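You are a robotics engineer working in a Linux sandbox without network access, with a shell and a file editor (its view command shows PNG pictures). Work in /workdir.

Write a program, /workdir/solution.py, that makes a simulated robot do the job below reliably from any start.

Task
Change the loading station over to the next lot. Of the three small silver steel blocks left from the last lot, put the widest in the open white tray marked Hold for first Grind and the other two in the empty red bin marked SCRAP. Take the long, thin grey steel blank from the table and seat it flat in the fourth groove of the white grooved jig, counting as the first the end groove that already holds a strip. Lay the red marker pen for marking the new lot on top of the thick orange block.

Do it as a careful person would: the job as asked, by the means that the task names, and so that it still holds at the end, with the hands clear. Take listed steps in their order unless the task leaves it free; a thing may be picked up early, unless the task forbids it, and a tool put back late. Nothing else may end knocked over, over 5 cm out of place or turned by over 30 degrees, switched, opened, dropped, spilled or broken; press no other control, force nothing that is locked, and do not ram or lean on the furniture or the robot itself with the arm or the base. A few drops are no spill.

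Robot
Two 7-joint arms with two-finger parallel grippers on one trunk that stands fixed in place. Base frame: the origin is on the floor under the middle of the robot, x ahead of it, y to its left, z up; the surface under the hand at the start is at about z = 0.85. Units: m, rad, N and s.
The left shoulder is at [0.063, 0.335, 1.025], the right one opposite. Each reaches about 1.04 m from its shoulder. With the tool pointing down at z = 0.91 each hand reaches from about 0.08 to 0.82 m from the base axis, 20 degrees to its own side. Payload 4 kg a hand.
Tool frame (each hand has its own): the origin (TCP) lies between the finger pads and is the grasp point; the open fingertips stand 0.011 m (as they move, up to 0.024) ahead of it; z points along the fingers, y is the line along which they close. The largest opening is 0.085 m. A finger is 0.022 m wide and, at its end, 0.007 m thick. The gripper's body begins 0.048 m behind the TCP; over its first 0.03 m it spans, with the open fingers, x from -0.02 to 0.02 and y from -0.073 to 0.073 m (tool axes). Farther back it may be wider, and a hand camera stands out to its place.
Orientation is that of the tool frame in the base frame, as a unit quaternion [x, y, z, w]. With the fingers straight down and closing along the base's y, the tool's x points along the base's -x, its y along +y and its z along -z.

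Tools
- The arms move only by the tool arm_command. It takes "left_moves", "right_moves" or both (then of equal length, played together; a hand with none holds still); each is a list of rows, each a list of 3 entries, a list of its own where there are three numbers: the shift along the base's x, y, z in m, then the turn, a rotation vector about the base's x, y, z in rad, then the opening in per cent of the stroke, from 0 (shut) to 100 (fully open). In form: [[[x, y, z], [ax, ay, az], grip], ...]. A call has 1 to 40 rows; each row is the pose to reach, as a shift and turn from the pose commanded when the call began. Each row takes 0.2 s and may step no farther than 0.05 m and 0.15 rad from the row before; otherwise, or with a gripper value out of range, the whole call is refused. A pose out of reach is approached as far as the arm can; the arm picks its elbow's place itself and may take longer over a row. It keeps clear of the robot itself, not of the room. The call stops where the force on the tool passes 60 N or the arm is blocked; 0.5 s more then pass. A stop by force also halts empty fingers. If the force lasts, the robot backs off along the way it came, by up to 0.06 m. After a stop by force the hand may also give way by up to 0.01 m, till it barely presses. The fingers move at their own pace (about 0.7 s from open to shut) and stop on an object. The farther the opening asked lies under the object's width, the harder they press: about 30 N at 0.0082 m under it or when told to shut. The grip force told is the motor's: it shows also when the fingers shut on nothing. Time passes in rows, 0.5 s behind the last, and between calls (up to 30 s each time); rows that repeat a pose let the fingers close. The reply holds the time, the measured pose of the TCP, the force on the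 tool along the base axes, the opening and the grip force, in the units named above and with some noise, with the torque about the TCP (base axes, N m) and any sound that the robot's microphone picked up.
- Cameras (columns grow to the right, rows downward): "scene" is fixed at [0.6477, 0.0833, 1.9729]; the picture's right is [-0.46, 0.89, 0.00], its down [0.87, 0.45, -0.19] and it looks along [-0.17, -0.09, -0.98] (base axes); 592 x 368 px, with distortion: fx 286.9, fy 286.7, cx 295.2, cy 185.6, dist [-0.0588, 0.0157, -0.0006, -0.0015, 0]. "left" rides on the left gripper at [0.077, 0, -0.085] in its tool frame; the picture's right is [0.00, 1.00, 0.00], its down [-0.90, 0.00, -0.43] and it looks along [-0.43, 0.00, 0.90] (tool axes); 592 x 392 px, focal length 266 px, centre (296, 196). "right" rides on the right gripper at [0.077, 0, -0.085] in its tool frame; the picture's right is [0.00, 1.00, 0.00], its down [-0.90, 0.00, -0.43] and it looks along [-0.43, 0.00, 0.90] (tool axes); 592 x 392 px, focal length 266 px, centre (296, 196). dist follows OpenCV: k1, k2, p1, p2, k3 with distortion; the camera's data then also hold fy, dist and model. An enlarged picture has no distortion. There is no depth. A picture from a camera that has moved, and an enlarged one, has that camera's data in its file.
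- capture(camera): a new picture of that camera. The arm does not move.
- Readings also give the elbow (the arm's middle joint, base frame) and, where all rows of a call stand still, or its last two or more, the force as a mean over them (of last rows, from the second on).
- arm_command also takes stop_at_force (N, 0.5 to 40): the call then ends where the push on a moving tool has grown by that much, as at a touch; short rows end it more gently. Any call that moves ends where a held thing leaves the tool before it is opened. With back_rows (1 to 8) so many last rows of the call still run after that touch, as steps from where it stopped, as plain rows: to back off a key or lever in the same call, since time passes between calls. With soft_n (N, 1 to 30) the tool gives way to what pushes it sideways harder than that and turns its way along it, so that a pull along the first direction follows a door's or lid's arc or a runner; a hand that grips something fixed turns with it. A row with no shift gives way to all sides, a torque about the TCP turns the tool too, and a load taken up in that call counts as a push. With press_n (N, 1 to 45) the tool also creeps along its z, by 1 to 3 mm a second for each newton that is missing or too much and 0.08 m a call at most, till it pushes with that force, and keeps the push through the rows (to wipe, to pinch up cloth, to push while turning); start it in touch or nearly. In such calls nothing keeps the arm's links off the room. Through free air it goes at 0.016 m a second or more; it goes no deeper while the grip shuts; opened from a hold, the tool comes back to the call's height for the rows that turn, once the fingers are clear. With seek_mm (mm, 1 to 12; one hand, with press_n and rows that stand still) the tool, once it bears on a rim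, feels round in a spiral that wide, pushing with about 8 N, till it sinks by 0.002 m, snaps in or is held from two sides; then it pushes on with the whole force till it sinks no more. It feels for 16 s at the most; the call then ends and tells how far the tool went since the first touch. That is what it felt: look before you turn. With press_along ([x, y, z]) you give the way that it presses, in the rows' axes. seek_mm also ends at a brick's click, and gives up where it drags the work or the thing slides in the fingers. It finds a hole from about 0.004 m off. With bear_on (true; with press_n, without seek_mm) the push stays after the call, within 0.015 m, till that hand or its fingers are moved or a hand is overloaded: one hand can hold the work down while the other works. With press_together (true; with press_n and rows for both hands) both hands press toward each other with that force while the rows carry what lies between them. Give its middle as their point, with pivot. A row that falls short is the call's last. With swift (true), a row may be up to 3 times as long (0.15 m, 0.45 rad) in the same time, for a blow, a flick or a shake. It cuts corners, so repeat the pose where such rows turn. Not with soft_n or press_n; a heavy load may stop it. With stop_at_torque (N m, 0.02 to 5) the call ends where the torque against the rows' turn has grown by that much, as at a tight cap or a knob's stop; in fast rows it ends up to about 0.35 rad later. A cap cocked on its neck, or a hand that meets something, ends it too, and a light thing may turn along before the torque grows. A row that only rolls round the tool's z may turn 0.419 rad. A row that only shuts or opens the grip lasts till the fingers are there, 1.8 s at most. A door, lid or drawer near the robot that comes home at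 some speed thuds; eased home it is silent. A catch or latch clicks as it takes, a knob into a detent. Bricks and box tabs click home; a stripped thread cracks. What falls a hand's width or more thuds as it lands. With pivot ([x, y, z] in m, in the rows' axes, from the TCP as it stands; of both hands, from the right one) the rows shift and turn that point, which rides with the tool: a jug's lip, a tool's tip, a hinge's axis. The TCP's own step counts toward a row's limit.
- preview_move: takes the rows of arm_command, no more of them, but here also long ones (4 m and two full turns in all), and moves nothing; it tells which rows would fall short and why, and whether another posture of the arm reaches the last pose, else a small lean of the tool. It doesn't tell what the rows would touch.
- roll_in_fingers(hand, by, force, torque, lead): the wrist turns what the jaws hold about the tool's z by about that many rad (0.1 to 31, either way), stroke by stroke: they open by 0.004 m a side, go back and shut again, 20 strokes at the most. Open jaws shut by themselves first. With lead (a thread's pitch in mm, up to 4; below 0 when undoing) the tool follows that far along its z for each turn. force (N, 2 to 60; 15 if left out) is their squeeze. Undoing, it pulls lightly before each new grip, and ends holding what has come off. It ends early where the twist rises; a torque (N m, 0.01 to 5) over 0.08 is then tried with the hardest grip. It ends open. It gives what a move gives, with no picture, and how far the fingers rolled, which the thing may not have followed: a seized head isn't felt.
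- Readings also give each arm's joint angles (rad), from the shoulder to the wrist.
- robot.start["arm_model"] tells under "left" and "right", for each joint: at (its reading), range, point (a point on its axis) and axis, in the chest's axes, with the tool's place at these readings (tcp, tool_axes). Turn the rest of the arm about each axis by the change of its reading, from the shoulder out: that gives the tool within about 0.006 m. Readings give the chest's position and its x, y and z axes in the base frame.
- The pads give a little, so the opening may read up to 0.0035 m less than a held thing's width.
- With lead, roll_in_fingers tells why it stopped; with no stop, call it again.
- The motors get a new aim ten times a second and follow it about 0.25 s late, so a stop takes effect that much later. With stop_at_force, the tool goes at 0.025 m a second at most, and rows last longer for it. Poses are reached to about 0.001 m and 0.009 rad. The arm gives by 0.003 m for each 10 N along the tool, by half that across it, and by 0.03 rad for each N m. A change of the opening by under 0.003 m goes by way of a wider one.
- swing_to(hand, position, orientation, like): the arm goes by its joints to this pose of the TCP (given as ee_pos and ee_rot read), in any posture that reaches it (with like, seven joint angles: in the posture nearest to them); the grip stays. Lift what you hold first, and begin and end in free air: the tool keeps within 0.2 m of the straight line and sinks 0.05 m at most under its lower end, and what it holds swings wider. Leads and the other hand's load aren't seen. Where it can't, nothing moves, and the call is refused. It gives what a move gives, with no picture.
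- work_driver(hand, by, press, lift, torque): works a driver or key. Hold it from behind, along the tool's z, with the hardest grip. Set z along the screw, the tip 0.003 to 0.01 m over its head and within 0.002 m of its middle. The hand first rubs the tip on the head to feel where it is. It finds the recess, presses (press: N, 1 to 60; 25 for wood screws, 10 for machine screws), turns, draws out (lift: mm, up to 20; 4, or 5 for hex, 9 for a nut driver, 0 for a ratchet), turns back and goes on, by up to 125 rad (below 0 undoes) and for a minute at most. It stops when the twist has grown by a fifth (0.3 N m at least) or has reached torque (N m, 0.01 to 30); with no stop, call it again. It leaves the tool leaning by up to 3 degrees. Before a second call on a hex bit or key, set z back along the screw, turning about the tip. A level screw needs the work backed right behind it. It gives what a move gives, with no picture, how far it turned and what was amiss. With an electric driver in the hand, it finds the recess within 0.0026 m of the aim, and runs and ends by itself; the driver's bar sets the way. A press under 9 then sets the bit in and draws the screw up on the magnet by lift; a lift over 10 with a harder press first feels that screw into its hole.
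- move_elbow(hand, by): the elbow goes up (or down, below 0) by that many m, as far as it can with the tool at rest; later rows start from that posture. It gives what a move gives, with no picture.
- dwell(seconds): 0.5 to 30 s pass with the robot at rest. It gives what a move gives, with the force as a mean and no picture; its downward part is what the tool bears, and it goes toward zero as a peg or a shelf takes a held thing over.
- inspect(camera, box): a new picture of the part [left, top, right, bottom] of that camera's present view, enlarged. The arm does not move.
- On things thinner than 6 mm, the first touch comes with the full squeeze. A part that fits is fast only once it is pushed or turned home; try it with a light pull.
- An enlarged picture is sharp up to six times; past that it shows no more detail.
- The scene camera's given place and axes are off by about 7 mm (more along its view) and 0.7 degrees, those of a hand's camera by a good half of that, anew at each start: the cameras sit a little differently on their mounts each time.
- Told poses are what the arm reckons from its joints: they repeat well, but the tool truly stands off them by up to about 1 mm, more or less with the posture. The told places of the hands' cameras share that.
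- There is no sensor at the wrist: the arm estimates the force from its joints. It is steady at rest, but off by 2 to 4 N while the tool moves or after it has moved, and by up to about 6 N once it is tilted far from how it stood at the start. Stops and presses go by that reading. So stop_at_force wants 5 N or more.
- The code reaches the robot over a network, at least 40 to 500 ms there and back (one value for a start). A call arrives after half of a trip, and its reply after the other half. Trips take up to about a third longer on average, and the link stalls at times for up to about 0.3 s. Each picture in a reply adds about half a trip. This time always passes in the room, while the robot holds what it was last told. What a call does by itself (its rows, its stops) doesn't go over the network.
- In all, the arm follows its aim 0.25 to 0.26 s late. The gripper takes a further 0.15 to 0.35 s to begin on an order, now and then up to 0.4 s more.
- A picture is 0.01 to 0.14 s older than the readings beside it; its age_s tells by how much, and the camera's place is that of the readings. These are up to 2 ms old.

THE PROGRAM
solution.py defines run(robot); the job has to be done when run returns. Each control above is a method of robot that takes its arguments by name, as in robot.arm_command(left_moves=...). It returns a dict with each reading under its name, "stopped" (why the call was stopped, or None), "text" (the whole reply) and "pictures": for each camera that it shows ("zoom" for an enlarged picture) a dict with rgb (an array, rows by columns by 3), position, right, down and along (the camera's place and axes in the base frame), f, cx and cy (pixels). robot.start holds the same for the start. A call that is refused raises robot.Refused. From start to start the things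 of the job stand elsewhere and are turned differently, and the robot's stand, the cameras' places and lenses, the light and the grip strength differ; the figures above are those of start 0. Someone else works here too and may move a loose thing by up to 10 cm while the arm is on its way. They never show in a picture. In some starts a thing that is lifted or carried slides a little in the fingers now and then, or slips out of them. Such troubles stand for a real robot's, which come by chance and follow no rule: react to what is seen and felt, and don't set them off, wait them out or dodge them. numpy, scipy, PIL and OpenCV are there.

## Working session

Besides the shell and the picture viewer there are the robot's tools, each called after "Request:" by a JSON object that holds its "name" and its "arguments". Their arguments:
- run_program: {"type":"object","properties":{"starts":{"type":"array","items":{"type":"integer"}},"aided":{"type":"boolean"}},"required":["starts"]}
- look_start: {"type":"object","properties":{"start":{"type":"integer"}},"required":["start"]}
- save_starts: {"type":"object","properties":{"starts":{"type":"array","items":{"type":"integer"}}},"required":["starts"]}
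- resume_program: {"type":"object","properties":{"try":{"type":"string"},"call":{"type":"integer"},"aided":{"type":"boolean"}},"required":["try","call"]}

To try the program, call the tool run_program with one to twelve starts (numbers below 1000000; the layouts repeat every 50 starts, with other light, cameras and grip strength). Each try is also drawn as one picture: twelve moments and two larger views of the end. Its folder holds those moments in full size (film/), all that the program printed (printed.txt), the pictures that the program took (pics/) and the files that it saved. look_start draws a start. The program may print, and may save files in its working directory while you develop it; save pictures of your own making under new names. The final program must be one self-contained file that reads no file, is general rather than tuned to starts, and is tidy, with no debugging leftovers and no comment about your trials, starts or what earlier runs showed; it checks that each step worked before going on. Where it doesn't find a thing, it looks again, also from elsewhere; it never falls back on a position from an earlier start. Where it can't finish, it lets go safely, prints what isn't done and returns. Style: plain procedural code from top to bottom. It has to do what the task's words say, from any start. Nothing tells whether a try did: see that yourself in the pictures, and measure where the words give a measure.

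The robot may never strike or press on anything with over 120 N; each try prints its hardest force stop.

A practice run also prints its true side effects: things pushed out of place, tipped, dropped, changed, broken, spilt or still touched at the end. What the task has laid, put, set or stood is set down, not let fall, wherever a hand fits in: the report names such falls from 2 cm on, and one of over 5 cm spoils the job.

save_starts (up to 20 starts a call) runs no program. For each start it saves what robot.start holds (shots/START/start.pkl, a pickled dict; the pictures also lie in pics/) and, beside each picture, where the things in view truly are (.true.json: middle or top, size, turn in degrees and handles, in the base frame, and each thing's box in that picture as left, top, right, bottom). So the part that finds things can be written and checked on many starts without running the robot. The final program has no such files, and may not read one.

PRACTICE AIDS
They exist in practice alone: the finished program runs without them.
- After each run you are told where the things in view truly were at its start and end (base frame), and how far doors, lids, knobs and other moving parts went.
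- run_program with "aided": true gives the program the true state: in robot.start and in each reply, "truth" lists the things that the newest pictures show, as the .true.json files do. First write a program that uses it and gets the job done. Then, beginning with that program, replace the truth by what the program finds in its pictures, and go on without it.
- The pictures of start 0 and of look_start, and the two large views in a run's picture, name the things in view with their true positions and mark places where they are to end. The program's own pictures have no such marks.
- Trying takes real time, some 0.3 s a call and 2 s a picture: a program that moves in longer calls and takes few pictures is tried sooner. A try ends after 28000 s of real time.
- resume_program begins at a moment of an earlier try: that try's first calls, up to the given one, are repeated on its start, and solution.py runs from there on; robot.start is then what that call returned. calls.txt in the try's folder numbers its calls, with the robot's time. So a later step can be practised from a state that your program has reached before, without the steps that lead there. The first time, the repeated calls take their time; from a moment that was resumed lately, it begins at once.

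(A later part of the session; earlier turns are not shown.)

```bash
cd /workdir && cat p_fit.py p_arm.py
```

```text
def outline(view, name, pose, base):
    """Points on a thing's edges in its own frame, each with a second point just ahead of it."""
    shape = SHAPES[name]
    if "corners" in shape:
        corners = np.array(shape["corners"])
        pixels = project(view, place(pose, corners) + [0, 0, base])
        hull = corners[cv2.convexHull(np.float32(pixels), clockwise=True, returnPoints=False)[:, 0]]
        edges = [edge for edge in zip(hull, np.roll(hull, -1, axis=0)) if min(edge[0][2], edge[1][2]) >= shape["above"]]
    else:
        edges = np.array(shape["edges"])
    points, ahead = [], []
    for start, end in edges:
        length = np.linalg.norm(end - start)
        count = int(np.clip(length / 0.004, 4, 30))
        points.append(start + (end - start) * (np.arange(count)[:, None] + 0.5) / count + [0, 0, base])
        ahead.append(points[-1] + (end - start) * 0.001 / length)
    return np.vstack(points), np.vstack(ahead)


def trace(view, name, pose, base, reach):
    """Looks for the thing's edges within reach of where the pose puts them."""
    shape = SHAPES[name]
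    image = colours(view["rgb"])[shape["layer"]] if "layer" in shape else view["grey"]
    points, ahead = outline(view, name, pose, base)
    pixels = project(view, place(pose, points))
    along = unit(project(view, place(pose, ahead)) - pixels)
    normal = along[:, ::-1] * [1, -1]
    scale = view["f"] / np.maximum((place(pose, points) - view["position"]) @ view["axes"][:, 2], 0.05)
    span = max(reach * np.median(scale), 1.5)
    offsets = np.arange(-np.ceil(span) - 3, np.ceil(span) + 3.1, 0.25)
    profiles = sample(image, pixels[:, None, None] + normal[:, None, None] * offsets[:, None, None]
                      + along[:, None, None] * np.arange(-3, 4)[:, None]).mean(2)
    slopes = 4 * gaussian_filter1d(profiles, 3, axis=1, order=1)
    slopes = slopes * shape["sign"] if "sign" in shape else abs(slopes)
    peaks = (slopes >= np.roll(slopes, 1, 1)) & (slopes > np.roll(slopes, -1, 1)) & (abs(offsets) <= span)
    best = (slopes * peaks * np.exp(-(offsets / span) ** 2)).argmax(1).clip(1, len(offsets) - 2)
    rows = np.arange(len(best))
    before, peak, after = (slopes[rows, best + k] for k in (-1, 0, 1))
    offset = offsets[best] + 0.125 * (before - after) / np.minimum(before - 2 * peak + after, -1e-9)
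    shown = in_view(view, pixels, 4)
    strong = peak > (0.05 if "layer" in shape else 0.012)
    found = shown & peaks[rows, best] & strong
    return {"points": points[found], "pixels": (pixels + normal * offset[:, None])[found],
            "normal": normal[found], "scale": scale[found], "shown": shown.sum(), "count": len(shown)}


def misfit(view, pose, edges):
    """How far each traced edge point lies from the model's edge."""
    shift = project(view, place(pose, edges["points"])) - edges["pixels"]
    return (shift * edges["normal"]).sum(1) / edges["scale"]


def fit(view, name, pose, base=TABLE, reaches=None):
    """Moves the pose till the model's edges lie on the picture's. Also gives the share that does."""
    for reach in reaches or SHAPES[name]["reach"]:
        edges, start = trace(view, name, pose, base, reach), pose
        if len(edges["points"]) < 8:
            return pose, 0.0
        pose = least_squares(lambda p: np.r_[misfit(view, p, edges), (p - start) * [0.05, 0.05, 0.002]] / reach,
                             start, loss="cauchy", f_scale=0.3, x_scale=[0.001, 0.001, 0.01], max_nfev=20).x
    close = abs(misfit(view, pose, edges)) < np.maximum(reach / 2, 0.6 / edges["scale"])
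    return pose, close.sum() / max(edges["shown"], 0.6 * edges["count"])


def sharpness(view, pose, z, axis, run, offsets):
    """How sharp an edge runs along one of a thing's axes, over the run, at each of the offsets from that axis."""
    pieces = int((run[1] - run[0]) / 0.012) + 1
    along, across = np.meshgrid(np.linspace(*run, 12 * pieces), offsets, indexing="ij")
    points = np.dstack([along, across][::1 - 2 * axis] + [np.full(along.shape, z)])
    grey = sample(view["grey"], project(view, place(pose, points))).reshape(pieces, 12, -1).mean(1)
    slopes = 4 * abs(gaussian_filter1d(grey, 3, order=1) - gaussian_filter1d(grey, 10, order=1))
    return np.exp(np.log(slopes + 0.01).mean(0)) - 0.01


def opposite_edges(view, pose, levels, axis, run, gap, reach):
    """Finds the two edges of a bar that lie a gap apart: gives their merit, middle and strengths, and the noise."""
    step = np.linalg.norm([*pose[:2], levels[0]] - view["position"]) / view["f"] / 4
    half, free = round(gap / 2 / step), int(reach / step) + 1
    offsets = step * np.arange(-half - free - 24, half + free + 25)
    top, foot = (sharpness(view, pose, z, axis, run, offsets) for z in levels)
    camera = local(pose, view["position"])[1 - axis]
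    middles = np.arange(half + 24, len(offsets) - half - 24)
    strengths = [maximum_filter1d(np.hypot(top, foot * (side * camera > gap / 2 + 0.02) * 0.7), 3)[middles + side * half]
                 for side in (-1, 1)]
    noise = np.quantile(top, 0.25) + 0.0005
    merit = gaussian_filter1d(np.log(strengths[0] + noise) + np.log(strengths[1] + noise), 1)
    best = merit.argmax()
    return merit[best], offsets[middles[best]], sorted(strength[best] for strength in strengths), noise


def fit_bar(view, names, pose, base, reach=0.008):
    """Fits the likeliest of some steel bars of one length near the pose. Gives (score, name, pose)."""
    length, _, height = SHAPES[names[0]]["size"]
    levels, end = (base + height, base), length / 2
    for turns in np.outer([0.002, 0.0005], np.arange(-4, 5)) / length:
        (_, shift, sides, noise), name, yaw = max(
            ((opposite_edges(view, pose + [0, 0, turn], levels, 0, (0.003 - end, end - 0.003),
                             SHAPES[name]["size"][1], reach), name, pose[2] + turn)
             for turn in turns for name in names), key=lambda option: option[0][0])
        pose = np.r_[place([*pose[:2], yaw], [0, shift, 0])[:2], yaw]
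        half = SHAPES[name]["size"][1] / 2
        _, shift, ends, _ = opposite_edges(view, pose, levels, 1, (0.001 - half, half - 0.001), length, reach)
        pose, reach = np.r_[place(pose, [shift, 0, 0])[:2], yaw], 0.003
    offsets = np.arange(-0.02, 0.02, np.linalg.norm([*pose[:2], base] - view["position"]) / view["f"] / 4)
    beyond = [sharpness(view, pose, levels[0], 0, run, offsets) for run in (
        (end + 0.008, end + 0.016), (-end - 0.016, -end - 0.008))]
    runs_on = max(min(edge[abs(offsets - y) < 0.0015].max() for y in (-half, half)) for edge in beyond)
    doubt = 3 * noise + 0.03 * sides[1]
    middle = place(pose, np.linspace([0.003 - end, 0, levels[0]], [end - 0.003, 0, levels[0]], 30))
    grey = colour_along(view, "plain", middle).mean()
    return grey * np.sqrt(sides[0] / (sides[0] + doubt + runs_on) * ends[0] / (ends[0] + doubt)), name, pose


def detect(view, names, centre, half, base=TABLE, count=8):
    """The best matches for things of one kind near the centre, as (score, name, pose)."""
    matches = []
    for score, name, pose in search(view, names, centre, half, base, count):
        if name in STEEL:
            sharp, name, pose = fit_bar(view, names, pose, base)
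            matches.append((sharp * np.sqrt(score), name, pose))
            continue
        for flip in (0, np.pi) if name == "bin" else (0,):
            fitted, share = fit(view, name, pose + [0, 0, flip], base)
            matches.append((np.sqrt(share * score), name, fitted))
    return best_apart(matches, SHAPES[names[0]]["apart"], count)


def calibrate(views, poses):
    """Fits the camera's true place on its mount, and the jig's pose, to views of the jig.

    Also gives the share of the jig's edges that then lie where they should."""
    def errors(values):
        misses = np.concatenate([misfit(mounted(view, values[:6]), values[6:], edges)
                                 for view, edges in zip(views, traced)]) / (0.3 * reach)
        return np.r_[np.sign(misses) * np.sqrt(np.log1p(misses ** 2)), 4 * values[:6] / MOUNT_ERROR]

    values = np.r_[np.zeros(6), poses[0]]
    for reach in (0.012, 0.008, 0.004, 0.002, 0.001):
        traced = [trace(view, "jig", pose, TABLE, reach) for view, pose in zip(views, poses)]
        values = least_squares(errors, values, x_scale=0.001, max_nfev=30).x
        views, poses = [mounted(view, values[:6]) for view in views], [values[6:]] * len(views)
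    return values[:6], values[6:], min(fit(view, "jig", values[6:], reaches=[0.001])[1] for view in views)


# ---------------------------------------------------------------- the arms
# A stance is (x, y, z, yaw, tilt toward x, tilt toward y) of the point between the fingertips.
# At yaw 0 the fingers close along y and the camera is on the robot's side.

SIDE = {"right": -1, "left": 1}
TIP = 0.024             # from the TCP to the ends of the fingers
WRIST = 0.334           # from the wrist to the ends of the fingers
STROKE = 0.085
FLIP = Rotation.from_euler("y", np.pi)


def heading(angle):
    return np.array([np.cos(angle), np.sin(angle)])


def hand_turn(stances):
    """The turn of the hand's frame: x away from the camera, z up the fingers."""
    stances = np.asarray(stances)
    return (Rotation.from_rotvec(stances[..., [5, 4, 4]] * [1, -1, 0])
            * Rotation.from_rotvec(stances[..., 3:4] * [0, 0, 1]))


def shoulder(hand):
    return np.array([0.063, SIDE[hand] * 0.335, 1.025])


def outward(hand, point):
    return unit(point[:2] - shoulder(hand)[:2])


def wrist_of(hand, stance):
    """The wrist's place from the shoulder, and the yaw at which the last joint is in the middle of its range."""
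    wrist = stance[:3] + hand_turn(stance).apply([0, 0, WRIST]) - shoulder(hand)
    return wrist, np.arctan2(wrist[1], wrist[0]) + SIDE[hand] * np.pi


def note_reply(cell, reply):
    """Keeps the latest readings, with each hand's stance and the gap between its fingers."""
    cell["reply"] = reply
    for hand in SIDE:
        turn = Rotation.from_quat(reply[hand + "_ee_rot"])
        down = turn.apply([0, 0, 1])
        stance = np.r_[reply[hand + "_ee_pos"] + TIP * down, 0, down[:2] / np.sinc(np.arccos(-down[2].clip(-1)) / np.pi)]
        stance[3] = wrapped((hand_turn(stance).inv() * turn * FLIP).as_rotvec()[2],
                            wrist_of(hand, stance)[1] - SIDE[hand] * reply[hand + "_joint angles"][6])
        cell[hand].update(stance=stance, gap=reply[hand + "_finger_gap"])


def grip_order(cell, hand):
    return float(np.clip(100 * cell[hand]["opening"] / STROKE, 0, 100))


def play(cell, hand, stances, **options):
    """One call of the arm, with a row for each stance. Tells why it stopped, if it did."""
    start = cell["reply"][hand + "_ee_pos"]
    back = Rotation.from_quat(cell["reply"][hand + "_ee_rot"]).inv()
    rows = [[(stance[:3] + hand_turn(stance).apply([0, 0, TIP]) - start).tolist(),
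             (hand_turn(stance) * FLIP * back).as_rotvec().tolist(), grip_order(cell, hand)] for stance in stances]
    note_reply(cell, cell["robot"].arm_command(**{hand + "_moves": rows}, **options))
    check_hold(cell, hand)
    return cell["reply"]["stopped"]


def check_hold(cell, hand):
    load = cell[hand]["load"]
    if load and cell[hand]["gap"] < load["least gap"]:
        cell[hand]["load"] = None
        cell["last seen"] = cell[hand]["stance"][:2]
        raise RuntimeError("it slipped out of the fingers")


def set_fingers(cell, hand, opening):
    cell[hand]["opening"] = opening
    rows = [[[0, 0, 0], [0, 0, 0], grip_order(cell, hand)]] * 2
    note_reply(cell, cell["robot"].arm_command(**{hand + "_moves": rows}))


def path_through(corners, step):
    """Stances along straight lines from just after the first corner to the last."""
    path = []
    for start, change in zip(corners, np.diff(corners, axis=0)):
        count = int(max(np.linalg.norm(change[:3]) / step, np.linalg.norm(change[3:]) / 0.125) + 0.98)
        path += [start + change * (k + 1) / count for k in range(count)]
    return path or corners[-1:]


def at_height(stance, z):
    return np.r_[stance[:2], z, stance[3:]]


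def move(cell, hand, *stances, step=0.04):
    """Moves through free air in straight lines, and checks that the hand arrives."""
    path = path_through([cell[hand]["stance"], *stances], step)
    for first in range(0, len(path), 40):
        stopped = play(cell, hand, path[first:first + 40])
        miss = abs(cell[hand]["stance"] - path[:first + 40][-1])
        if stopped or miss[:3].max() > 0.006 or miss[3:].max() > 0.05:
            if not stopped:
                cell[hand]["short of"].append(stances[-1])
            raise RuntimeError(f"the {hand} hand did not get through: {stopped or 'out of reach'}")


def lower(cell, hand, stance, step):
    """Feels its way down to the stance. Tells whether it touched something on the way."""
    path = path_through([cell[hand]["stance"], stance], step)
    return any(play(cell, hand, path[first:first + 40], stop_at_force=6) for first in range(0, len(path), 40))


# ---------------------------------------------------------------- room for the hands

# What is fixed round the jig's first place, in its frame: x from and to, y from and to, height.
FURNITURE = [(0.16, 0.8, -0.33, -0.195, 0.19), (0.21, 0.8, 0.11, 0.285, 0.19), (0.21, 0.8, 0.59, 0.76, 0.19),
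             (0.28, 0.8, -0.09, 0.0, 0.15), (0.08, 0.26, -0.9, -0.285, 0.09), (-0.21, 0.08, -0.7, -0.25, 0.015)]


def box_of(pose, x, y, half_length, half_width, height):
    return np.r_[place(pose, [x, y, 0])[:2], pose[2]], half_length, half_width, TABLE + height


def solids(name, pose):
    """A thing as boxes: (pose, half length, half width, top)."""
    length, width, height = SHAPES[name]["size"]
    if name == "jig":
        return [box_of(pose, 0, -0.0195, 0.099, 0.1525, height)]
    if name in ("bin", "tray"):
        return [wall for side in (-1, 1) for wall in (
            box_of(pose, 0, side * (width / 2 - 0.003), length / 2, 0.003, height),
            box_of(pose, side * (length / 2 - 0.003), 0, 0.003, width / 2, height))]
    return [box_of(pose, 0, 0, length / 2, width / 2, height)]


def boxes(cell, leave_out=()):
    """All that is known to stand on the table."""
    fixed = [box_of(cell["station"], (x0 + x1) / 2, (y0 + y1) / 2, (x1 - x0) / 2, (y1 - y0) / 2, height)
             for x0, x1, y0, y1, height in FURNITURE]
    return fixed + [box for name, pose in cell["things"].items() if name not in leave_out
                    for box in solids(name, pose)]


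def hand_points(gap, load=None):
    """Points on the outside of a gripper and its load, in the hand's frame."""
    finger, knuckle = gap / 2 + 0.0075, 0.062 + 0.13 * gap
    slices = [(-0.011, 0.011, finger, 0), (-0.011, 0.011, finger, 0.034), (-0.02, 0.02, finger + 0.018, 0.044),
              (-0.02, 0.02, (finger + 0.018 + knuckle) / 2, 0.062), (-0.02, 0.02, knuckle, 0.085),
              (-0.095, -0.066, 0.016, 0.108), (-0.038, 0.038, 0.04, 0.125), (-0.07, 0.04, 0.046, 0.168)]
    points = []
    for x0, x1, y, z in slices:
        for along in np.linspace(0, 1, int(max(x1 - x0, 2 * y) / 0.008) + 2):
            points += [(x0 + along * (x1 - x0), side, z) for side in (-y, y)]
            points += [(end, y * (2 * along - 1), z) for end in (x0, x1)]
    return np.vstack([points, load_points(load)]) if load else np.array(points)


def load_points(load, grow=0.0, height=0.0):
    """Points along the sides of a load, in the hand's frame."""
    along = np.linspace(-0.5, 0.5, 15) * (load["extent"] + 2 * grow) + load["pose"][0]
    return Rotation.from_euler("y", load["lean"]).apply(
        [(x, side * (load["span"] / 2 + grow), height - load["hang"]) for x in along for side in (-1, 1)])


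def clearance(stances, points, obstacles):
    """For each stance, the least distance from the gripper's points to the boxes."""
    stances = np.array(stances)
    points = points @ hand_turn(stances).as_matrix().transpose(0, 2, 1) + stances[:, None, :3]
    least = np.full(len(stances), 1.0)
    for pose, length, width, top in obstacles:
        outside = np.dstack([abs(local(pose, points)) - [length, width], points[..., 2] - top])
        distance = np.linalg.norm(np.maximum(outside, 0), axis=2) + np.minimum(outside.max(2), 0)
        least = np.minimum(least, distance.min(1))
    return least


def within_reach(hand, stance):
    """The stance with its yaw in the wrist's range, or None if the arm cannot take it and rise from it."""
    wrist, middle = wrist_of(hand, stance)
    raised = wrist + [0, 0, max(TABLE + 0.145 - stance[2], 0)]
    yaw = wrapped(stance[3], middle)
    if np.linalg.norm(wrist) > 0.26 and np.linalg.norm(raised) < 0.72 and abs(yaw - middle) < np.radians(166):
        return np.r_[stance[:3], yaw, stance[4:]]
    return None


def best_stance(cell, hand, options, points, least, leave_out=()):
    """Of (stance, cost) options, a cheap one in reach that leaves much room; None if none leaves the least."""
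    options = [(within_reach(hand, stance), cost) for stance, cost in options]
    options = [(stance, cost) for stance, cost in options if stance is not None]
    if not options:
        return None
    stances, costs = np.array([stance for stance, _ in options]), np.array([cost for _, cost in options], float)
    room = clearance(stances, points, boxes(cell, leave_out))
    costs += 0.0005 * abs(stances[:, 3] - cell[hand]["stance"][3]) - np.minimum(room, 0.02) + (room < least)
    for failed in cell[hand]["short of"]:
        costs += 0.1 * (abs(stances - failed) < [0.05, 0.05, 0.2, 0.2, 0.1, 0.1]).all(1)
    return stances[costs.argmin()] if room[costs.argmin()] >= least else None


def travel(cell, hand, stance):
    """Goes up, round the shoulder at the lowest height that clears everything, and down to the stance."""
    start, obstacles, centre = cell[hand]["stance"], boxes(cell), shoulder(hand)[:2]
    points = hand_points(max(cell[hand]["gap"], cell[hand]["opening"]), cell[hand]["load"])
    middle = (start + stance) / 2
    middle[:2] = centre + outward(hand, middle) * np.linalg.norm([start[:2], stance[:2]] - centre, axis=1).mean()
    for z in np.arange(TABLE + 0.035, TABLE + 0.23, 0.01):
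        corners = [at_height(corner, max(corner[2], z)) for corner in (start, middle, stance)]
        if clearance(corners + path_through(corners, 0.015), points, obstacles).min() > 0.018:
            break
    move(cell, hand, *corners, stance)


def twisted(cell, hand):
    """Whether the elbow has wandered far to one side, where the joints soon reach their ends."""
    return abs(cell["reply"][hand + "_joint angles"][2]) > 0.9


def park(cell, hand):
    """Takes the hand out to its own side, and there brings its elbow back up."""
    side = SIDE[hand]
    stance = np.array([0.38, side * 0.65, 1.06, side * 1.5, 0, 0])
    if abs(cell[hand]["stance"] - stance)[:3].max() > 0.02:
        stance[3] = side * np.clip(side * cell[hand]["stance"][3], 1.5, 5)
        travel(cell, hand, stance)
    if twisted(cell, hand):
        reply, stance = cell["reply"], cell[hand]["stance"]
        upright = [-0.78, 0.4, 0, 1.3, 0, 1.45, float(side * (wrist_of(hand, stance)[1] - stance[3]))]
        note_reply(cell, cell["robot"].swing_to(hand=hand, position=reply[hand + "_ee_pos"],
                                                orientation=reply[hand + "_ee_rot"], like=upright))
        check_hold(cell, hand)


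def use(cell, hand):
    """Makes way for this hand."""
    park(cell, "left" if hand == "right" else "right")
```

```bash
cd /workdir && cat p_find.py
```

```text
# ---------------------------------------------------------------- finding the things

# From where the table is searched, in the frame of the jig's first place.
LOOKOUTS = [(-0.12, -0.1), (-0.12, 0.14), (-0.12, 0.36), (0.06, 0.36), (0.06, 0.1), (0.08, -0.1), (0.22, 0.44)]
TABLE_EDGE = -0.24

# Where the search for the large things begins, in the same frame.
NEIGHBOURS = [("bin", 0.17, -0.07, np.pi / 2), ("orange block", 0.02, 0.18, 0), ("tray", 0.28, 0.42, np.pi / 2)]

# What a small thing can lie on, and how high that is.
SURFACES = {"table": TABLE, "jig": TABLE + 0.056, "orange block": TABLE + 0.05,
            "tray": TABLE + 0.0035, "bin": TABLE + 0.0035}


def own_parts(cell, hand):
    """The corners of the fingers and of the load, which the hand's camera sees."""
    stance, half, load = cell[hand]["stance"], cell[hand]["gap"] / 2, cell[hand]["load"]
    tips = 1.8 * (2 * half) ** 2
    parts = [[(0.013, half - 0.002, half + 0.012, tips - 0.002), (0.015, half - 0.002, half + 0.02, tips + 0.04)],
             [(0.021, half, half + 0.03, tips + 0.034), (0.021, 0, 0.08, 0.09)]]
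    bodies = [[(x, side * y, z) for width, inner, outer, z in part for x in (-width, width) for y in (inner, outer)]
              for part in parts for side in (-1, 1)]
    if load:
        bodies.append(load_points(load, 0.003, SHAPES[load["name"]]["level"]))
    return [stance[:3] + hand_turn(stance).apply(body) for body in bodies]


def box_corners(box):
    pose, length, width, top = box
    return place(pose, [(x, y, z) for x in (-length, length) for y in (-width, width) for z in (TABLE, top)])


def table_cover(cell):
    """The corners of the large things, whose edges must not be taken for a small thing's."""
    fixed = [box_corners(box) for box in boxes(cell, leave_out=cell["things"])]
    return fixed + [np.vstack([box_corners(box) for box in solids(name, pose)])
                    for name, pose in cell["things"].items() if name in LARGE]


def look(cell, hand, box=None):
    if box is None:
        picture = cell["robot"].capture(camera=hand)["pictures"][hand]
    else:
        picture = cell["robot"].inspect(camera=hand, box=box)["pictures"]["zoom"]
    return masked(make_view(picture, cell[hand]["mount"]), own_parts(cell, hand))


def holder(cell):
    """The hand that holds something, if one does."""
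    return next((hand for hand in SIDE if cell[hand]["load"]), None)


def hands_for(*points):
    """Both hands, first the one that has less far to reach."""
    return sorted(SIDE, key=lambda hand: max(np.linalg.norm(point[:2] - shoulder(hand)[:2]) for point in points))


def go_over(cell, hands, point, height, yaws, ahead=0.0):
    """Takes the first of the hands that can to where its camera looks at the point, and tells which."""
    for hand in [holder(cell)] if holder(cell) else hands:
        away = outward(hand, point)
        options = [(np.r_[point[:2] + ahead * heading(yaw + turn) - (height + more) * np.sin(tilt) * away,
                          point[2] + (height + more) * np.cos(tilt), yaw + turn, tilt * away],
                    0.03 * abs(tilt) + 0.04 * abs(turn) + 0.3 * more)
                   for yaw in yaws for turn in (0, -0.25, 0.25, -0.5, 0.5)
                   for tilt in (0, 0.15, -0.15, 0.3, -0.3, 0.45) for more in (0, 0.05)]
        opening = cell[hand]["opening"] if cell[hand]["load"] else STROKE
        stance = best_stance(cell, hand, options, hand_points(opening, cell[hand]["load"]), 0.012)
        if stance is not None:
            use(cell, hand)
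            cell[hand]["opening"] = opening
            travel(cell, hand, stance)
            return hand
    return None


def lies_within(cell, surface, point, margin=0.0):
    if surface == "table":
        return local(cell["station"], point)[0] > TABLE_EDGE
    if surface == "jig":
        pose, *half, _ = solids("jig", cell["things"]["jig"])[0]
    else:
        pose, half = cell["things"][surface], np.divide(SHAPES[surface]["size"][:2], 2)
    return (abs(local(pose, point)) + margin < half).all()


def was_there(cell, name, pose):
    """How much a place on the jig looked like the thing before the job began."""
    x, y, turn = relative(cell["things"]["jig"], pose)
    if abs(y - 3 * PITCH) < 0.008 and abs(turn) < 0.05:
        return 1.0
    return max(fit_bar(view, [name], np.r_[place(jig, [x, y, 0])[:2], jig[2] + turn], SURFACES["jig"], 0.003)[0]
               for view, jig in cell["bare jig"])


def seen_near(cell, view, names, centre, half, surface):
    """The things of the names' kind that a view shows on a surface, the surest first, as (score, name, pose).

    Small things that are surely there are noted as being in the hands' way."""
    if names[0] in LARGE:
        return detect(view, names, centre, half)
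    if surface == "table":
        view = masked(view, table_cover(cell))
    elif not lies_within(cell, surface, centre, -max(half)):
        return []
    matches = detect(view, BLOCKS if names[0] in BLOCKS else names, centre, half, SURFACES[surface],
                     30 if surface == "jig" else 8)
    matches = [match for match in matches if lies_within(cell, surface, match[2])]
    if surface == "jig" and names[0] in STEEL:
        matches = best_apart([(np.sqrt(score * max(score - was_there(cell, name, pose), 0)), name, pose)
                              for score, name, pose in matches if score > 0.2], 0, 8)
    for score, name, pose in matches[::-1]:
        if surface == "table" and score > SHAPES[name]["sure"]:
            cell["things"][name] = pose
    return matches


def look_closely(cell, hands, names, match, surface, other_side=False):
    """Looks at a match from just above, and follows it till it is squarely in view. Gives it anew, or None."""
    _, name, pose = match
    shape, side = SHAPES[name], cell["view yaw"] + np.pi
    for _ in range(3):
        yaw = wrapped(pose[2] + shape["view turn"], side, np.pi)
        hand = go_over(cell, hands, np.r_[pose[:2], SURFACES[surface] + shape["size"][2]], shape["view height"],
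                       [yaw] if other_side else [yaw, yaw + np.pi], 0.03 * (name in LARGE))
        if hand is None:
            return None
        cell["view yaw"] = cell[hand]["stance"][3]
        matches = seen_near(cell, look(cell, hand, shape["zoom"]), names, pose, (0.13, 0.13), surface)
        matches = [match for match in matches if match[1] in names and match[0] > shape["least"]]
        if not matches:
            return None
        match = max(matches, key=lambda match: match[0] - 3 * min(np.linalg.norm(match[2][:2] - pose[:2]), 0.04))
        if alike(match[2], pose, 0.025, 0.3):
            return match
        pose = match[2]
    return None


def confirm(cell, hands, names, match, surface):
    """Makes sure of a match from close by, and from the other side too where it is faint."""
    match = look_closely(cell, hands, names, match, surface)
    if match is None or match[0] > SHAPES[match[1]]["sure"]:
        return match
    second = look_closely(cell, hands, names, match, surface, other_side=True)
    if second is None or second[0] > SHAPES[match[1]]["sure"]:
        return second
    x, y, turn = abs(relative(match[2], second[2]))
    same = y < 0.004 and turn < 0.1 and x < 0.1 * SHAPES[match[1]]["size"][0]
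    return max(match, second, key=lambda match: match[0]) if same else None


def near_any(pose, places, distance):
    return sum(np.linalg.norm(pose[:2] - other[:2]) < distance for other in places)


def find(cell, names, near, surfaces=("table",), not_at=(), goal=()):
    """Searches for one of the named things, from where it should be outward. Gives name, pose and surface."""
    spots = [near[:2]] + sorted((place(cell["station"], [x, y, 0])[:2] for x, y in LOOKOUTS),
                                key=lambda spot: np.linalg.norm(spot - near[:2]))
    for yaw in (0, np.pi):
        tried = list(not_at)
        for spot in spots:
            hand = go_over(cell, hands_for(spot), np.r_[spot, TABLE], 0.18, [yaw])
            if hand is None:
                continue
            view = look(cell, hand)
            if "marker" not in names:
                seen_near(cell, view, ["marker"], spot, (0.2, 0.25), "table")
            sights = [(match, surface) for surface in surfaces
                      for match in seen_near(cell, view, names, spot, (0.2, 0.25), surface)
                      if match[0] > 0.8 * SHAPES[match[1]]["least"] and not near_any(match[2], tried, 0.015)]
            sights.sort(key=lambda sight: -sight[0][0] * (1 if sight[0][1] in names else 0.4))
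            for match, surface in sights[:3]:
                tried.append(match[2])
                match = confirm(cell, hands_for(match[2], *goal), names, match, surface)
                if match and not near_any(match[2], not_at, 0.015):
                    return match[1], match[2], surface
        surfaces = SURFACES if names[0] not in LARGE else surfaces
    raise LookupError(f"found no {'block' if names[0] in BLOCKS else names[0]}")


def locate(cell, name, guess):
    """Brings the pose of one of the large things up to date."""
    match = confirm(cell, hands_for(guess), [name], (0, name, guess), "table")
    pose = match[2] if match else find(cell, [name], guess)[1]
    cell["things"][name] = np.r_[pose[:2], wrapped(pose[2], guess[2], np.radians(SHAPES[name]["period"]))]


def still_there(cell, view, name):
    """Whether the view shows one of the large things where it is thought to stand."""
    pose = cell["things"][name]
    return any(score > 0.35 and alike(found, pose, 0.008, 0.05)
               for score, _, found in seen_near(cell, view, [name], pose, (0.13, 0.13), "table")[:1])


def calibrate_hand(cell, hand):
    """Shows the jig to a hand's camera from two sides, and so finds how it sits on its mount."""
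    views, poses = [], []
    for turn, shift in ((0, -0.04), (np.pi, 0.02)):
        point = place(cell["things"]["jig"], [0, shift, SURFACES["jig"]])
        if not go_over(cell, [hand], point, 0.12, [wrapped(cell["things"]["jig"][2], 0, np.pi) + turn]):
            return False
        views.append(look(cell, hand))
        matches = search(views[-1], ["jig"], point, (0.15, 0.15), count=3)
        fits = [calibrate(views[-1:], [pose]) for _, _, pose in matches]
        if not fits:
            return False
        poses.append(max(fits, key=lambda fit: fit[2])[1])
    mount, jig, share = calibrate(views, poses)
    if share < 0.7:
        return False
    cell[hand]["mount"], cell["things"]["jig"] = mount, jig
    cell["bare jig"] += [(mounted(view, mount), jig) for view in views]
    return True


def wide_views(cell):
    """Views of the table from high up: first from where the hands are, then from other places."""
    for hand in SIDE:
        yield look(cell, hand)
    for x, y in ((0.36, -0.15), (0.45, -0.3), (0.3, 0.05), (0.45, 0.05)):
        move(cell, "left", np.array([0.38, 0.65, 1.1, 1.5, 0, 0]))
        move(cell, "right", np.array([x, y, 1.1, -0.6, 0, 0]))
        yield look(cell, "right")


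def face_screws(cell):
    """Turns the orange block's frame so that its screws lie on the side of -y."""
    pose, view = cell["things"]["orange block"], look(cell, min(SIDE, key=lambda hand: abs(cell[hand]["stance"][1])))
    heads = [place(pose, [(x + dx, y + dy, SURFACES["orange block"] + 0.002) for x in (-0.06, 0.06)
                          for dx in (-0.003, 0, 0.003) for dy in (-0.003, 0, 0.003)]) for y in (-0.01, 0.01)]
    pose[2] += np.pi * np.argmin([colour_along(view, "warm", points).mean() for points in heads])


def survey(cell):
    """Finds the jig, calibrates the hands' cameras on it, and finds the large things round it."""
    for view in wide_views(cell):
        matches = search(view, ["jig"], (0.45, -0.1), (0.25, 0.4), count=3)
        fits = [calibrate([view], [pose]) for _, _, pose in matches]
        _, jig, share = max(fits, key=lambda fit: fit[2], default=(None, None, 0))
        if share > 0.5:
            cell["station"] = cell["things"]["jig"] = jig
            if all(calibrate_hand(cell, hand) or calibrate_hand(cell, hand) for hand in ("left", "right")):
                break
    else:
        raise LookupError("found no jig")
    cell["station"] = cell["things"]["jig"]
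    for name, x, y, turn in NEIGHBOURS:
        locate(cell, name, np.r_[place(cell["station"], [x, y, 0])[:2], cell["station"][2] + turn])
        if name == "orange block":
            face_screws(cell)
```

```bash
cd /workdir && cat p_job.py
```

```text
# ---------------------------------------------------------------- picking up and setting down
# A load's pose is that of the thing in the level frame of the stance that holds it.

CORNER = 0.011          # half the width of a fingertip
PINCH_LEAN = -0.3       # flat fingertips ride over a thin strip; their corners hold it
GROOVE_FLOOR = TABLE + 0.051


def ahead_of(stance, x, y=0.0, z=0.0):
    return stance + np.r_[place([0, 0, stance[3]], [x, y, z]), 0, 0, 0]


def plan_grasp(cell, hand, name, pose, surface):
    """A stance from which the fingers can close on the thing, their opening, and how it will then lie in them."""
    (length, width, _), base, spot = SHAPES[name]["size"], SURFACES[surface], pose
    ways = [(0, length, width, 0.016, 0.006), (0, length, width, 0.008, 0.002)]
    leans, shifts, rise, middle = (0, 0.2, -0.2), (0, 0.006, -0.006), 0.002, 0
    if name in BLOCKS:
        ways.insert(1, (np.pi / 2, width, length, 0.012, 0.003))
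    elif name == "marker":
        shifts = (0, 0.015, -0.015, 0.03, -0.03)
    else:
        leans, shifts, rise, middle = (PINCH_LEAN,), (0, -0.02, 0.02, -0.04), 0, -0.003
        x, y, turn = relative(cell["things"]["jig"], pose)
        if surface == "jig" and abs(turn) < 0.45 and abs(x) < 0.05:
            # The jig's cross channel leaves room for the fingertips.
            spot, shifts = place(cell["things"]["jig"], [0, y - x * np.tan(turn), 0]), (0,)
            base = GROOVE_FLOOR if abs(wrapped(y, 0, PITCH)) + length / 2 * abs(turn) < 0.004 else base
    itself = [other for other, at in cell["things"].items() if other not in LARGE and near_any(at, [pose], 0.012)]
    below = [surface] if surface in ("jig", "orange block") else []
    for turn, extent, span, play, least in ways:
        options = [(ahead_of(np.r_[spot[:2], base, yaw, lean * heading(yaw)], middle + shift, 0,
                             rise + CORNER * abs(np.sin(lean))),
                    0.8 * abs(shift) + 0.04 * abs(lean) + 0.2 * (spot[:2] - pose[:2]) @ heading(yaw))
                   for yaw in pose[2] + turn + np.array([0, np.pi]) for shift in shifts for lean in leans]
        stance = best_stance(cell, hand, options, hand_points(span + play), least, [name, *itself, *below])
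        if stance is not None:
            load = {"name": name, "span": span, "extent": extent, "hang": stance[2] - base,
                    "pose": np.r_[local(stance[[0, 1, 3]], pose)[0], 0, 0], "lean": stance[4:] @ heading(stance[3])}
            return stance, span + play, load
    return None


def marker_shift(view, pose, base):
    """How far along its axis the marker lies from the pose, going by its red cap; None if it is not there."""
    along = np.arange(-0.1, 0.1005, 0.001)
    warm = colour_along(view, "warm", place(pose, np.c_[along, 0 * along, 0 * along + base + 0.017]))
    fits = [(np.mean([warm[(along > shift + start) & (along < shift + end)].mean() * sign
                      for start, end, sign in ((0.025, 0.04, 1), (0.004, 0.017, -1), (-0.056, -0.04, -1))]), shift)
            for shift in np.arange(-0.03, 0.0305, 0.001)]
    best = max(fits)[0]
    return np.median([shift for fit, shift in fits if fit > best - 0.01]) if best > 0.2 else None


def slide_out(cell, hand):
    """Draws a load that reaches under the orange block out from under it."""
    stance, load = cell[hand]["stance"], cell[hand]["load"]
    slab = solids("orange block", cell["things"]["orange block"])
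    if clearance([stance], load_points(load), slab)[0] < 0.002:
        options = [(ahead_of(stance, *distance * heading(angle), 0.002), distance)
                   for distance in np.arange(0.01, 0.1, 0.01) for angle in np.arange(8) * np.pi / 4]
        free = best_stance(cell, hand, options, hand_points(cell[hand]["gap"], load), 0.004)
        if free is not None:
            move(cell, hand, free, step=0.005)


def pick_up(cell, hands, name, pose, surface):
    for hand in hands:
        plan = plan_grasp(cell, hand, name, pose, surface)
        if plan:
            break
    else:
        raise RuntimeError("neither hand can get at it")
    stance, opening, load = plan
    use(cell, hand)
    cell[hand]["opening"] = opening
    travel(cell, hand, at_height(stance, stance[2] + 0.028))
    set_fingers(cell, hand, opening)
    thin = name == "blank"
    move(cell, hand, at_height(stance, stance[2] + 0.028))
    touched = lower(cell, hand, at_height(stance, stance[2] - 0.006 * thin), 0.002)
    if touched and cell[hand]["stance"][2] > stance[2] + (0.0015 if thin else 0.004):
        raise RuntimeError("a finger came down on something")
    if name == "marker":
        shift = marker_shift(look(cell, hand), pose, SURFACES[surface])
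        if shift is None or abs(shift) > 0.012:
            raise RuntimeError("it is not between the fingers")
    if thin:
        load["hang"] += min(cell[hand]["stance"][2] - stance[2], 0) * (surface == "jig")
        play(cell, hand, [at_height(stance, cell[hand]["stance"][2] - 0.0012)])
    set_fingers(cell, hand, load["span"] - 0.0055 if thin else 0)
    gap = cell[hand]["gap"]
    if not any(low < gap < high for low, high in SHAPES[name]["gaps"]):
        raise RuntimeError("the fingers did not close on it")
    cell[hand]["load"] = {**load, "least gap": gap - 0.003}
    cell["things"] = {other: at for other, at in cell["things"].items()
                      if other in LARGE or not (other == name or near_any(at, [pose], 0.012))}
    if surface == "table":
        slide_out(cell, hand)
    move(cell, hand, ahead_of(cell[hand]["stance"], 0, 0, 0.025), step=0.008)


def carrying_stance(load, pose, base):
    """The stance at which the load lies level at the pose."""
    yaw = pose[2] - load["pose"][2]
    return np.r_[place([*pose[:2], yaw], [*-load["pose"][:2], 0])[:2], base + load["hang"],
                 yaw, load["lean"] * heading(yaw)]


def set_down(cell, hand, stance, clear, slack):
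    """Lowers the load from the clear height till it rests, lets go and draws back."""
    move(cell, hand, at_height(stance, clear))
    touched = clear > stance[2] + 0.015 and lower(cell, hand, at_height(stance, stance[2] + 0.01), 0.005)
    touched = touched or lower(cell, hand, at_height(stance, stance[2] - 0.008), 0.0015)
    if not touched or cell[hand]["stance"][2] > stance[2] + slack:
        raise RuntimeError("it did not come to rest where it should")
    let_go(cell, hand)
    move(cell, hand, at_height(stance, stance[2] + 0.02), step=0.008)
    move(cell, hand, at_height(stance, max(clear, stance[2] + 0.04)))


def let_go(cell, hand):
    cell[hand]["load"], cell["last seen"] = None, cell[hand]["stance"][:2]
    set_fingers(cell, hand, cell[hand]["gap"] + 0.008)


def put_aside(cell, hand):
    """Lays the load on a free part of the table that both hands reach."""
    load = cell[hand]["load"]
    poses = [np.r_[place(cell["station"], [x, y, 0])[:2], cell["station"][2] + turn] for x in (-0.185, -0.155, -0.09)
             for y in np.arange(-0.1, 0.42, 0.03) for turn in (np.pi / 2, -np.pi / 2)]
    options = [(carrying_stance(load, pose, TABLE), 0.05 * abs(pose[1])) for pose in poses]
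    stance = best_stance(cell, hand, options, hand_points(0.05, load), 0.005)
    if stance is None:
        raise RuntimeError("there is no room on the table")
    travel(cell, hand, at_height(stance, stance[2] + 0.03))
    set_down(cell, hand, stance, stance[2] + 0.03, 0.015)


def bring(cell, hand, target, plan, beside=None):
    """Takes the load to just above the place that the plan chooses, and looks whether the target is still there.

    It looks from the given step beside the place, or else from where the target's near edge is in view.
    Gives the stance for setting down, and the view."""
    for again in (False, True):
        stance, load = plan(cell, hand, target), cell[hand]["load"]
        if stance is None:
            put_aside(cell, hand)
            raise RuntimeError("the hand cannot get at its place")
        above = at_height(stance, TABLE + SHAPES[target]["size"][2] + 0.03 + load["hang"])
        corners = np.vstack([box_corners(box) for box in solids(target, cell["things"][target])])
        x, y = beside or (np.clip(local(stance[[0, 1, 3]], corners)[:, 0].min() + 0.083, -0.06, 0.03), 0)
        options = [(ahead_of(above, part * x, y), -0.02 * part) for part in (1, 0.5, 0)]
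        lookout = best_stance(cell, hand, options, hand_points(cell[hand]["gap"], load), 0.01)
        travel(cell, hand, above if lookout is None else lookout)
        view = look(cell, hand)
        if again or still_there(cell, view, target):
            return np.r_[stance[:3], cell[hand]["stance"][3:]], view
        locate(cell, target, cell["things"][target])


# ---------------------------------------------------------------- the three kinds of place

def place_within(cell, hand, target):
    """A stance that sets the load on a free part of the floor of the bin or the tray."""
    load, pose = cell[hand]["load"], cell["things"][target]
    away, options = outward(hand, pose), []
    for x in np.arange(-0.06, 0.07, 0.02):
        for y in (0, -0.008, 0.008) if target == "bin" else (0, -0.02, 0.02, -0.04, 0.04):
            point = place(pose, [x, y, 0])[:2]
            if not near_any(point, cell["put"], 0.035):
                options += [(np.r_[point, SURFACES[target] + load["hang"], yaw, tilt * away],
                             0.02 * np.linalg.norm(tilt * away - load["lean"] * heading(yaw)) + 0.05 * np.hypot(x, y))
                            for yaw in pose[2] + np.arange(4) * np.pi / 2 for tilt in (0, 0.12, -0.12, 0.24, 0.36)]
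    return best_stance(cell, hand, options, hand_points(cell[hand]["gap"] + 0.008, {**load, "hang": 0}), 0.004)


def put_in(cell, hand, target):
    """Sets the load down on the floor of the bin or the tray. Tells whether it is there."""
    stance, _ = bring(cell, hand, target, place_within)
    set_down(cell, hand, stance, TABLE + SHAPES[target]["size"][2] + 0.025, 0.018)
    if not still_there(cell, look(cell, hand), target):
        locate(cell, target, cell["things"][target])
    return lies_within(cell, target, cell["last seen"], 0.015)


def place_in_groove(cell, hand, target):
    load = cell[hand]["load"]
    options = [(carrying_stance(load, cell["things"][target] + [0, 0, turn], GROOVE_FLOOR), 0) for turn in (0, np.pi)]
    return best_stance(cell, hand, options, hand_points(0.02, load), 0, [target, "orange block"])


def refit_jig(cell, view):
    jig, share = fit(view, "jig", cell["things"]["jig"])
    if share < 0.4:
        raise RuntimeError("the jig is not where it was")
    cell["things"]["jig"] = jig


def measure_blank(view, stance, load):
    """How the blank lies in the fingers, going by the half of it that the camera sees."""
    frame, (length, width, height) = stance[[0, 1, 3]], SHAPES["blank"]["size"]
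    levels = [stance[2] - load["hang"] + height] * 2
    near_end = max(load["pose"][0] - length / 2, -0.1)
    (_, y, _, _), turn = max(((opposite_edges(view, frame + [0, 0, turn], levels, 0, (near_end + 0.008, -0.016),
                                              width, 0.002), turn) for turn in np.arange(-0.03, 0.031, 0.002)),
                             key=lambda option: option[0][0])
    step = np.linalg.norm(stance[:3] - view["position"]) / view["f"] / 4
    offsets = np.arange(-0.107, -0.025, step)
    ends = sharpness(view, np.r_[place(frame, [0, y, 0])[:2], frame[2] + turn], levels[0], 1, (-0.005, 0.005), offsets)
    ends *= np.exp(-((offsets - near_end) / 0.02) ** 2)
    x = offsets[ends.argmax()] + length / 2 if ends.max() > 0.01 else load["pose"][0]
    return np.array([x, y + x * turn, turn])


def blank_is_seated(cell, hand):
    """Looks whether the blank lies within the fourth groove, clear of its ends and sides."""
    jig = cell["things"]["jig"]
    hand = go_over(cell, [hand, *SIDE], np.r_[jig[:2], GROOVE_FLOOR], 0.1, [jig[2], jig[2] + np.pi]) or hand
    view = look(cell, hand, SHAPES["blank"]["zoom"])
    refit_jig(cell, view)
    jig = cell["things"]["jig"]
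    _, _, pose = fit_bar(view, ["blank"], jig, GROOVE_FLOOR, 0.015)
    x, y, turn = abs(relative(jig, pose))
    bridge = place(jig, [(along, 0, GROOVE_FLOOR + 0.002) for along in (-0.004, 0, 0.004)])
    return colour_along(view, "plain", bridge).min() > 0.5 and x < 0.0026 and y + 0.086 * turn < 0.003


def seat_blank(cell, hand, target):
    """Sets the blank into the fourth groove. Tells whether it lies in it."""
    # Over the plain ridge beside the groove, one picture shows both the jig and how the blank lies in the fingers.
    stance, view = bring(cell, hand, target, place_in_groove, (0.03, PITCH / 2))
    load = cell[hand]["load"]
    load["pose"] = measure_blank(view, cell[hand]["stance"], load)
    for rise in (0.02, 0.015):
        refit_jig(cell, view)
        jig = cell["things"]["jig"]
        stance = carrying_stance(load, np.r_[jig[:2], wrapped(jig[2], stance[3], np.pi)], GROOVE_FLOOR)
        move(cell, hand, at_height(stance, stance[2] + rise), step=0.01)
        view = look(cell, hand) if rise > 0.018 else None
    set_down(cell, hand, stance, stance[2] + 0.015, 0.013)
    return blank_is_seated(cell, hand)


def place_on_top(cell, hand, target):
    """A stance that lays the marker along the top of the orange block, beside its screws."""
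    load, pose = cell[hand]["load"], cell["things"][target]
    options = [(carrying_stance(load, np.r_[place(pose, [0, 0.009, 0])[:2], pose[2] + turn], SURFACES[target]), 0)
               for turn in (0, np.pi)]
    return best_stance(cell, hand, options, hand_points(0.028, load), 0.002, [target])


def lay_on(cell, hand, target):
    """Lays the marker on the orange block. Tells whether it stays well within its top."""
    stance, _ = bring(cell, hand, target, place_on_top)
    set_down(cell, hand, stance, stance[2] + 0.025, 0.012)
    cell["robot"].dwell(seconds=2)
    match = confirm(cell, [hand, *SIDE], ["marker"], (0, "marker", cell["things"][target]), target)
    return match is not None and lies_within(cell, target, match[2], 0.01)


# ---------------------------------------------------------------- the job

# What is moved, where the search for it begins (from the jig), where it goes and how it is put there.
STEPS = [("put the widest block in the tray", ["block 20"], (0.06, 0.36), "tray", put_in),
         ("put the second block in the bin", ["block 10", "block 5"], (-0.16, -0.04), "bin", put_in),
         ("put the third block in the bin", ["block 10", "block 5"], (-0.16, -0.04), "bin", put_in),
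         ("seat the blank in the fourth groove", ["blank"], (-0.14, 0.28), "jig", seat_blank),
         ("lay the marker on the orange block", ["marker"], (-0.1, 0.33), "orange block", lay_on)]


def back_off(cell):
    """After a mishap, frees empty fingers, raises a hand that is low and straightens a twisted arm."""
    for hand in SIDE:
        try:
            if not cell[hand]["load"] and cell[hand]["opening"] < cell[hand]["gap"] - 0.002:
                set_fingers(cell, hand, cell[hand]["gap"] + 0.008)
            stance = cell[hand]["stance"]
            if stance[2] < TABLE + 0.13:
                move(cell, hand, at_height(stance, stance[2] + 0.02), step=0.01)
            if twisted(cell, hand):
                park(cell, hand)
        except (RuntimeError, cell["robot"].Refused):
            continue


def do_step(cell, names, start, target, put):
    """Moves one thing to its place, trying again after a mishap. Gives what went wrong last, or None."""
    cell["last seen"] = place(cell["station"], [*start, 0])[:2]
    surfaces, missed, trouble = ["table"], [], None
    for _ in range(10):
        try:
            if trouble:
                locate(cell, target, cell["things"][target])
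            if not holder(cell):
                not_at = cell["put"] + [pose for pose in missed if near_any(pose, missed, 0.01) > 2]
                goal = cell["things"][target]
                name, pose, surface = find(cell, names, cell["last seen"], surfaces, not_at, [goal])
                cell["last seen"] = pose[:2]
                missed.append(pose)
                pick_up(cell, hands_for(pose, goal), name, pose, surface)
            surfaces, missed = SURFACES, []
            if put(cell, holder(cell), target):
                cell["put"].append(cell["last seen"])
                return None
            trouble = "it is not in its place"
        except (RuntimeError, cell["robot"].Refused) as error:
            trouble = str(error)
            back_off(cell)
        except LookupError as error:
            return str(error)
    return trouble


def free_hand(cell, hand):
    """Gets rid of what the hand still holds: on a free part of the table, or else on what lies below it."""
    try:
        put_aside(cell, hand)
    except (RuntimeError, cell["robot"].Refused):
        if cell[hand]["load"]:
            lower(cell, hand, at_height(cell[hand]["stance"], TABLE - 0.005), 0.004)
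            let_go(cell, hand)
        back_off(cell)


def run(robot):
    cell = {"robot": robot, "things": {}, "put": [], "bare jig": [], "view yaw": 0.0}
    for hand in SIDE:
        cell[hand] = {"opening": STROKE, "load": None, "mount": np.zeros(6), "short of": []}
    note_reply(cell, robot.start)
    steps_left = list(STEPS)
    try:
        survey(cell)
        while steps_left:
            words, *step = steps_left[0]
            trouble = do_step(cell, *step)
            if trouble:
                print(f"Not done: {words} ({trouble}).")
            steps_left.pop(0)
            if holder(cell):
                free_hand(cell, holder(cell))
        for hand in SIDE:
            park(cell, hand)
    except (LookupError, RuntimeError, robot.Refused) as error:
        back_off(cell)
        for words, *_ in steps_left:
            print(f"Not done: {words} ({error}).")
```

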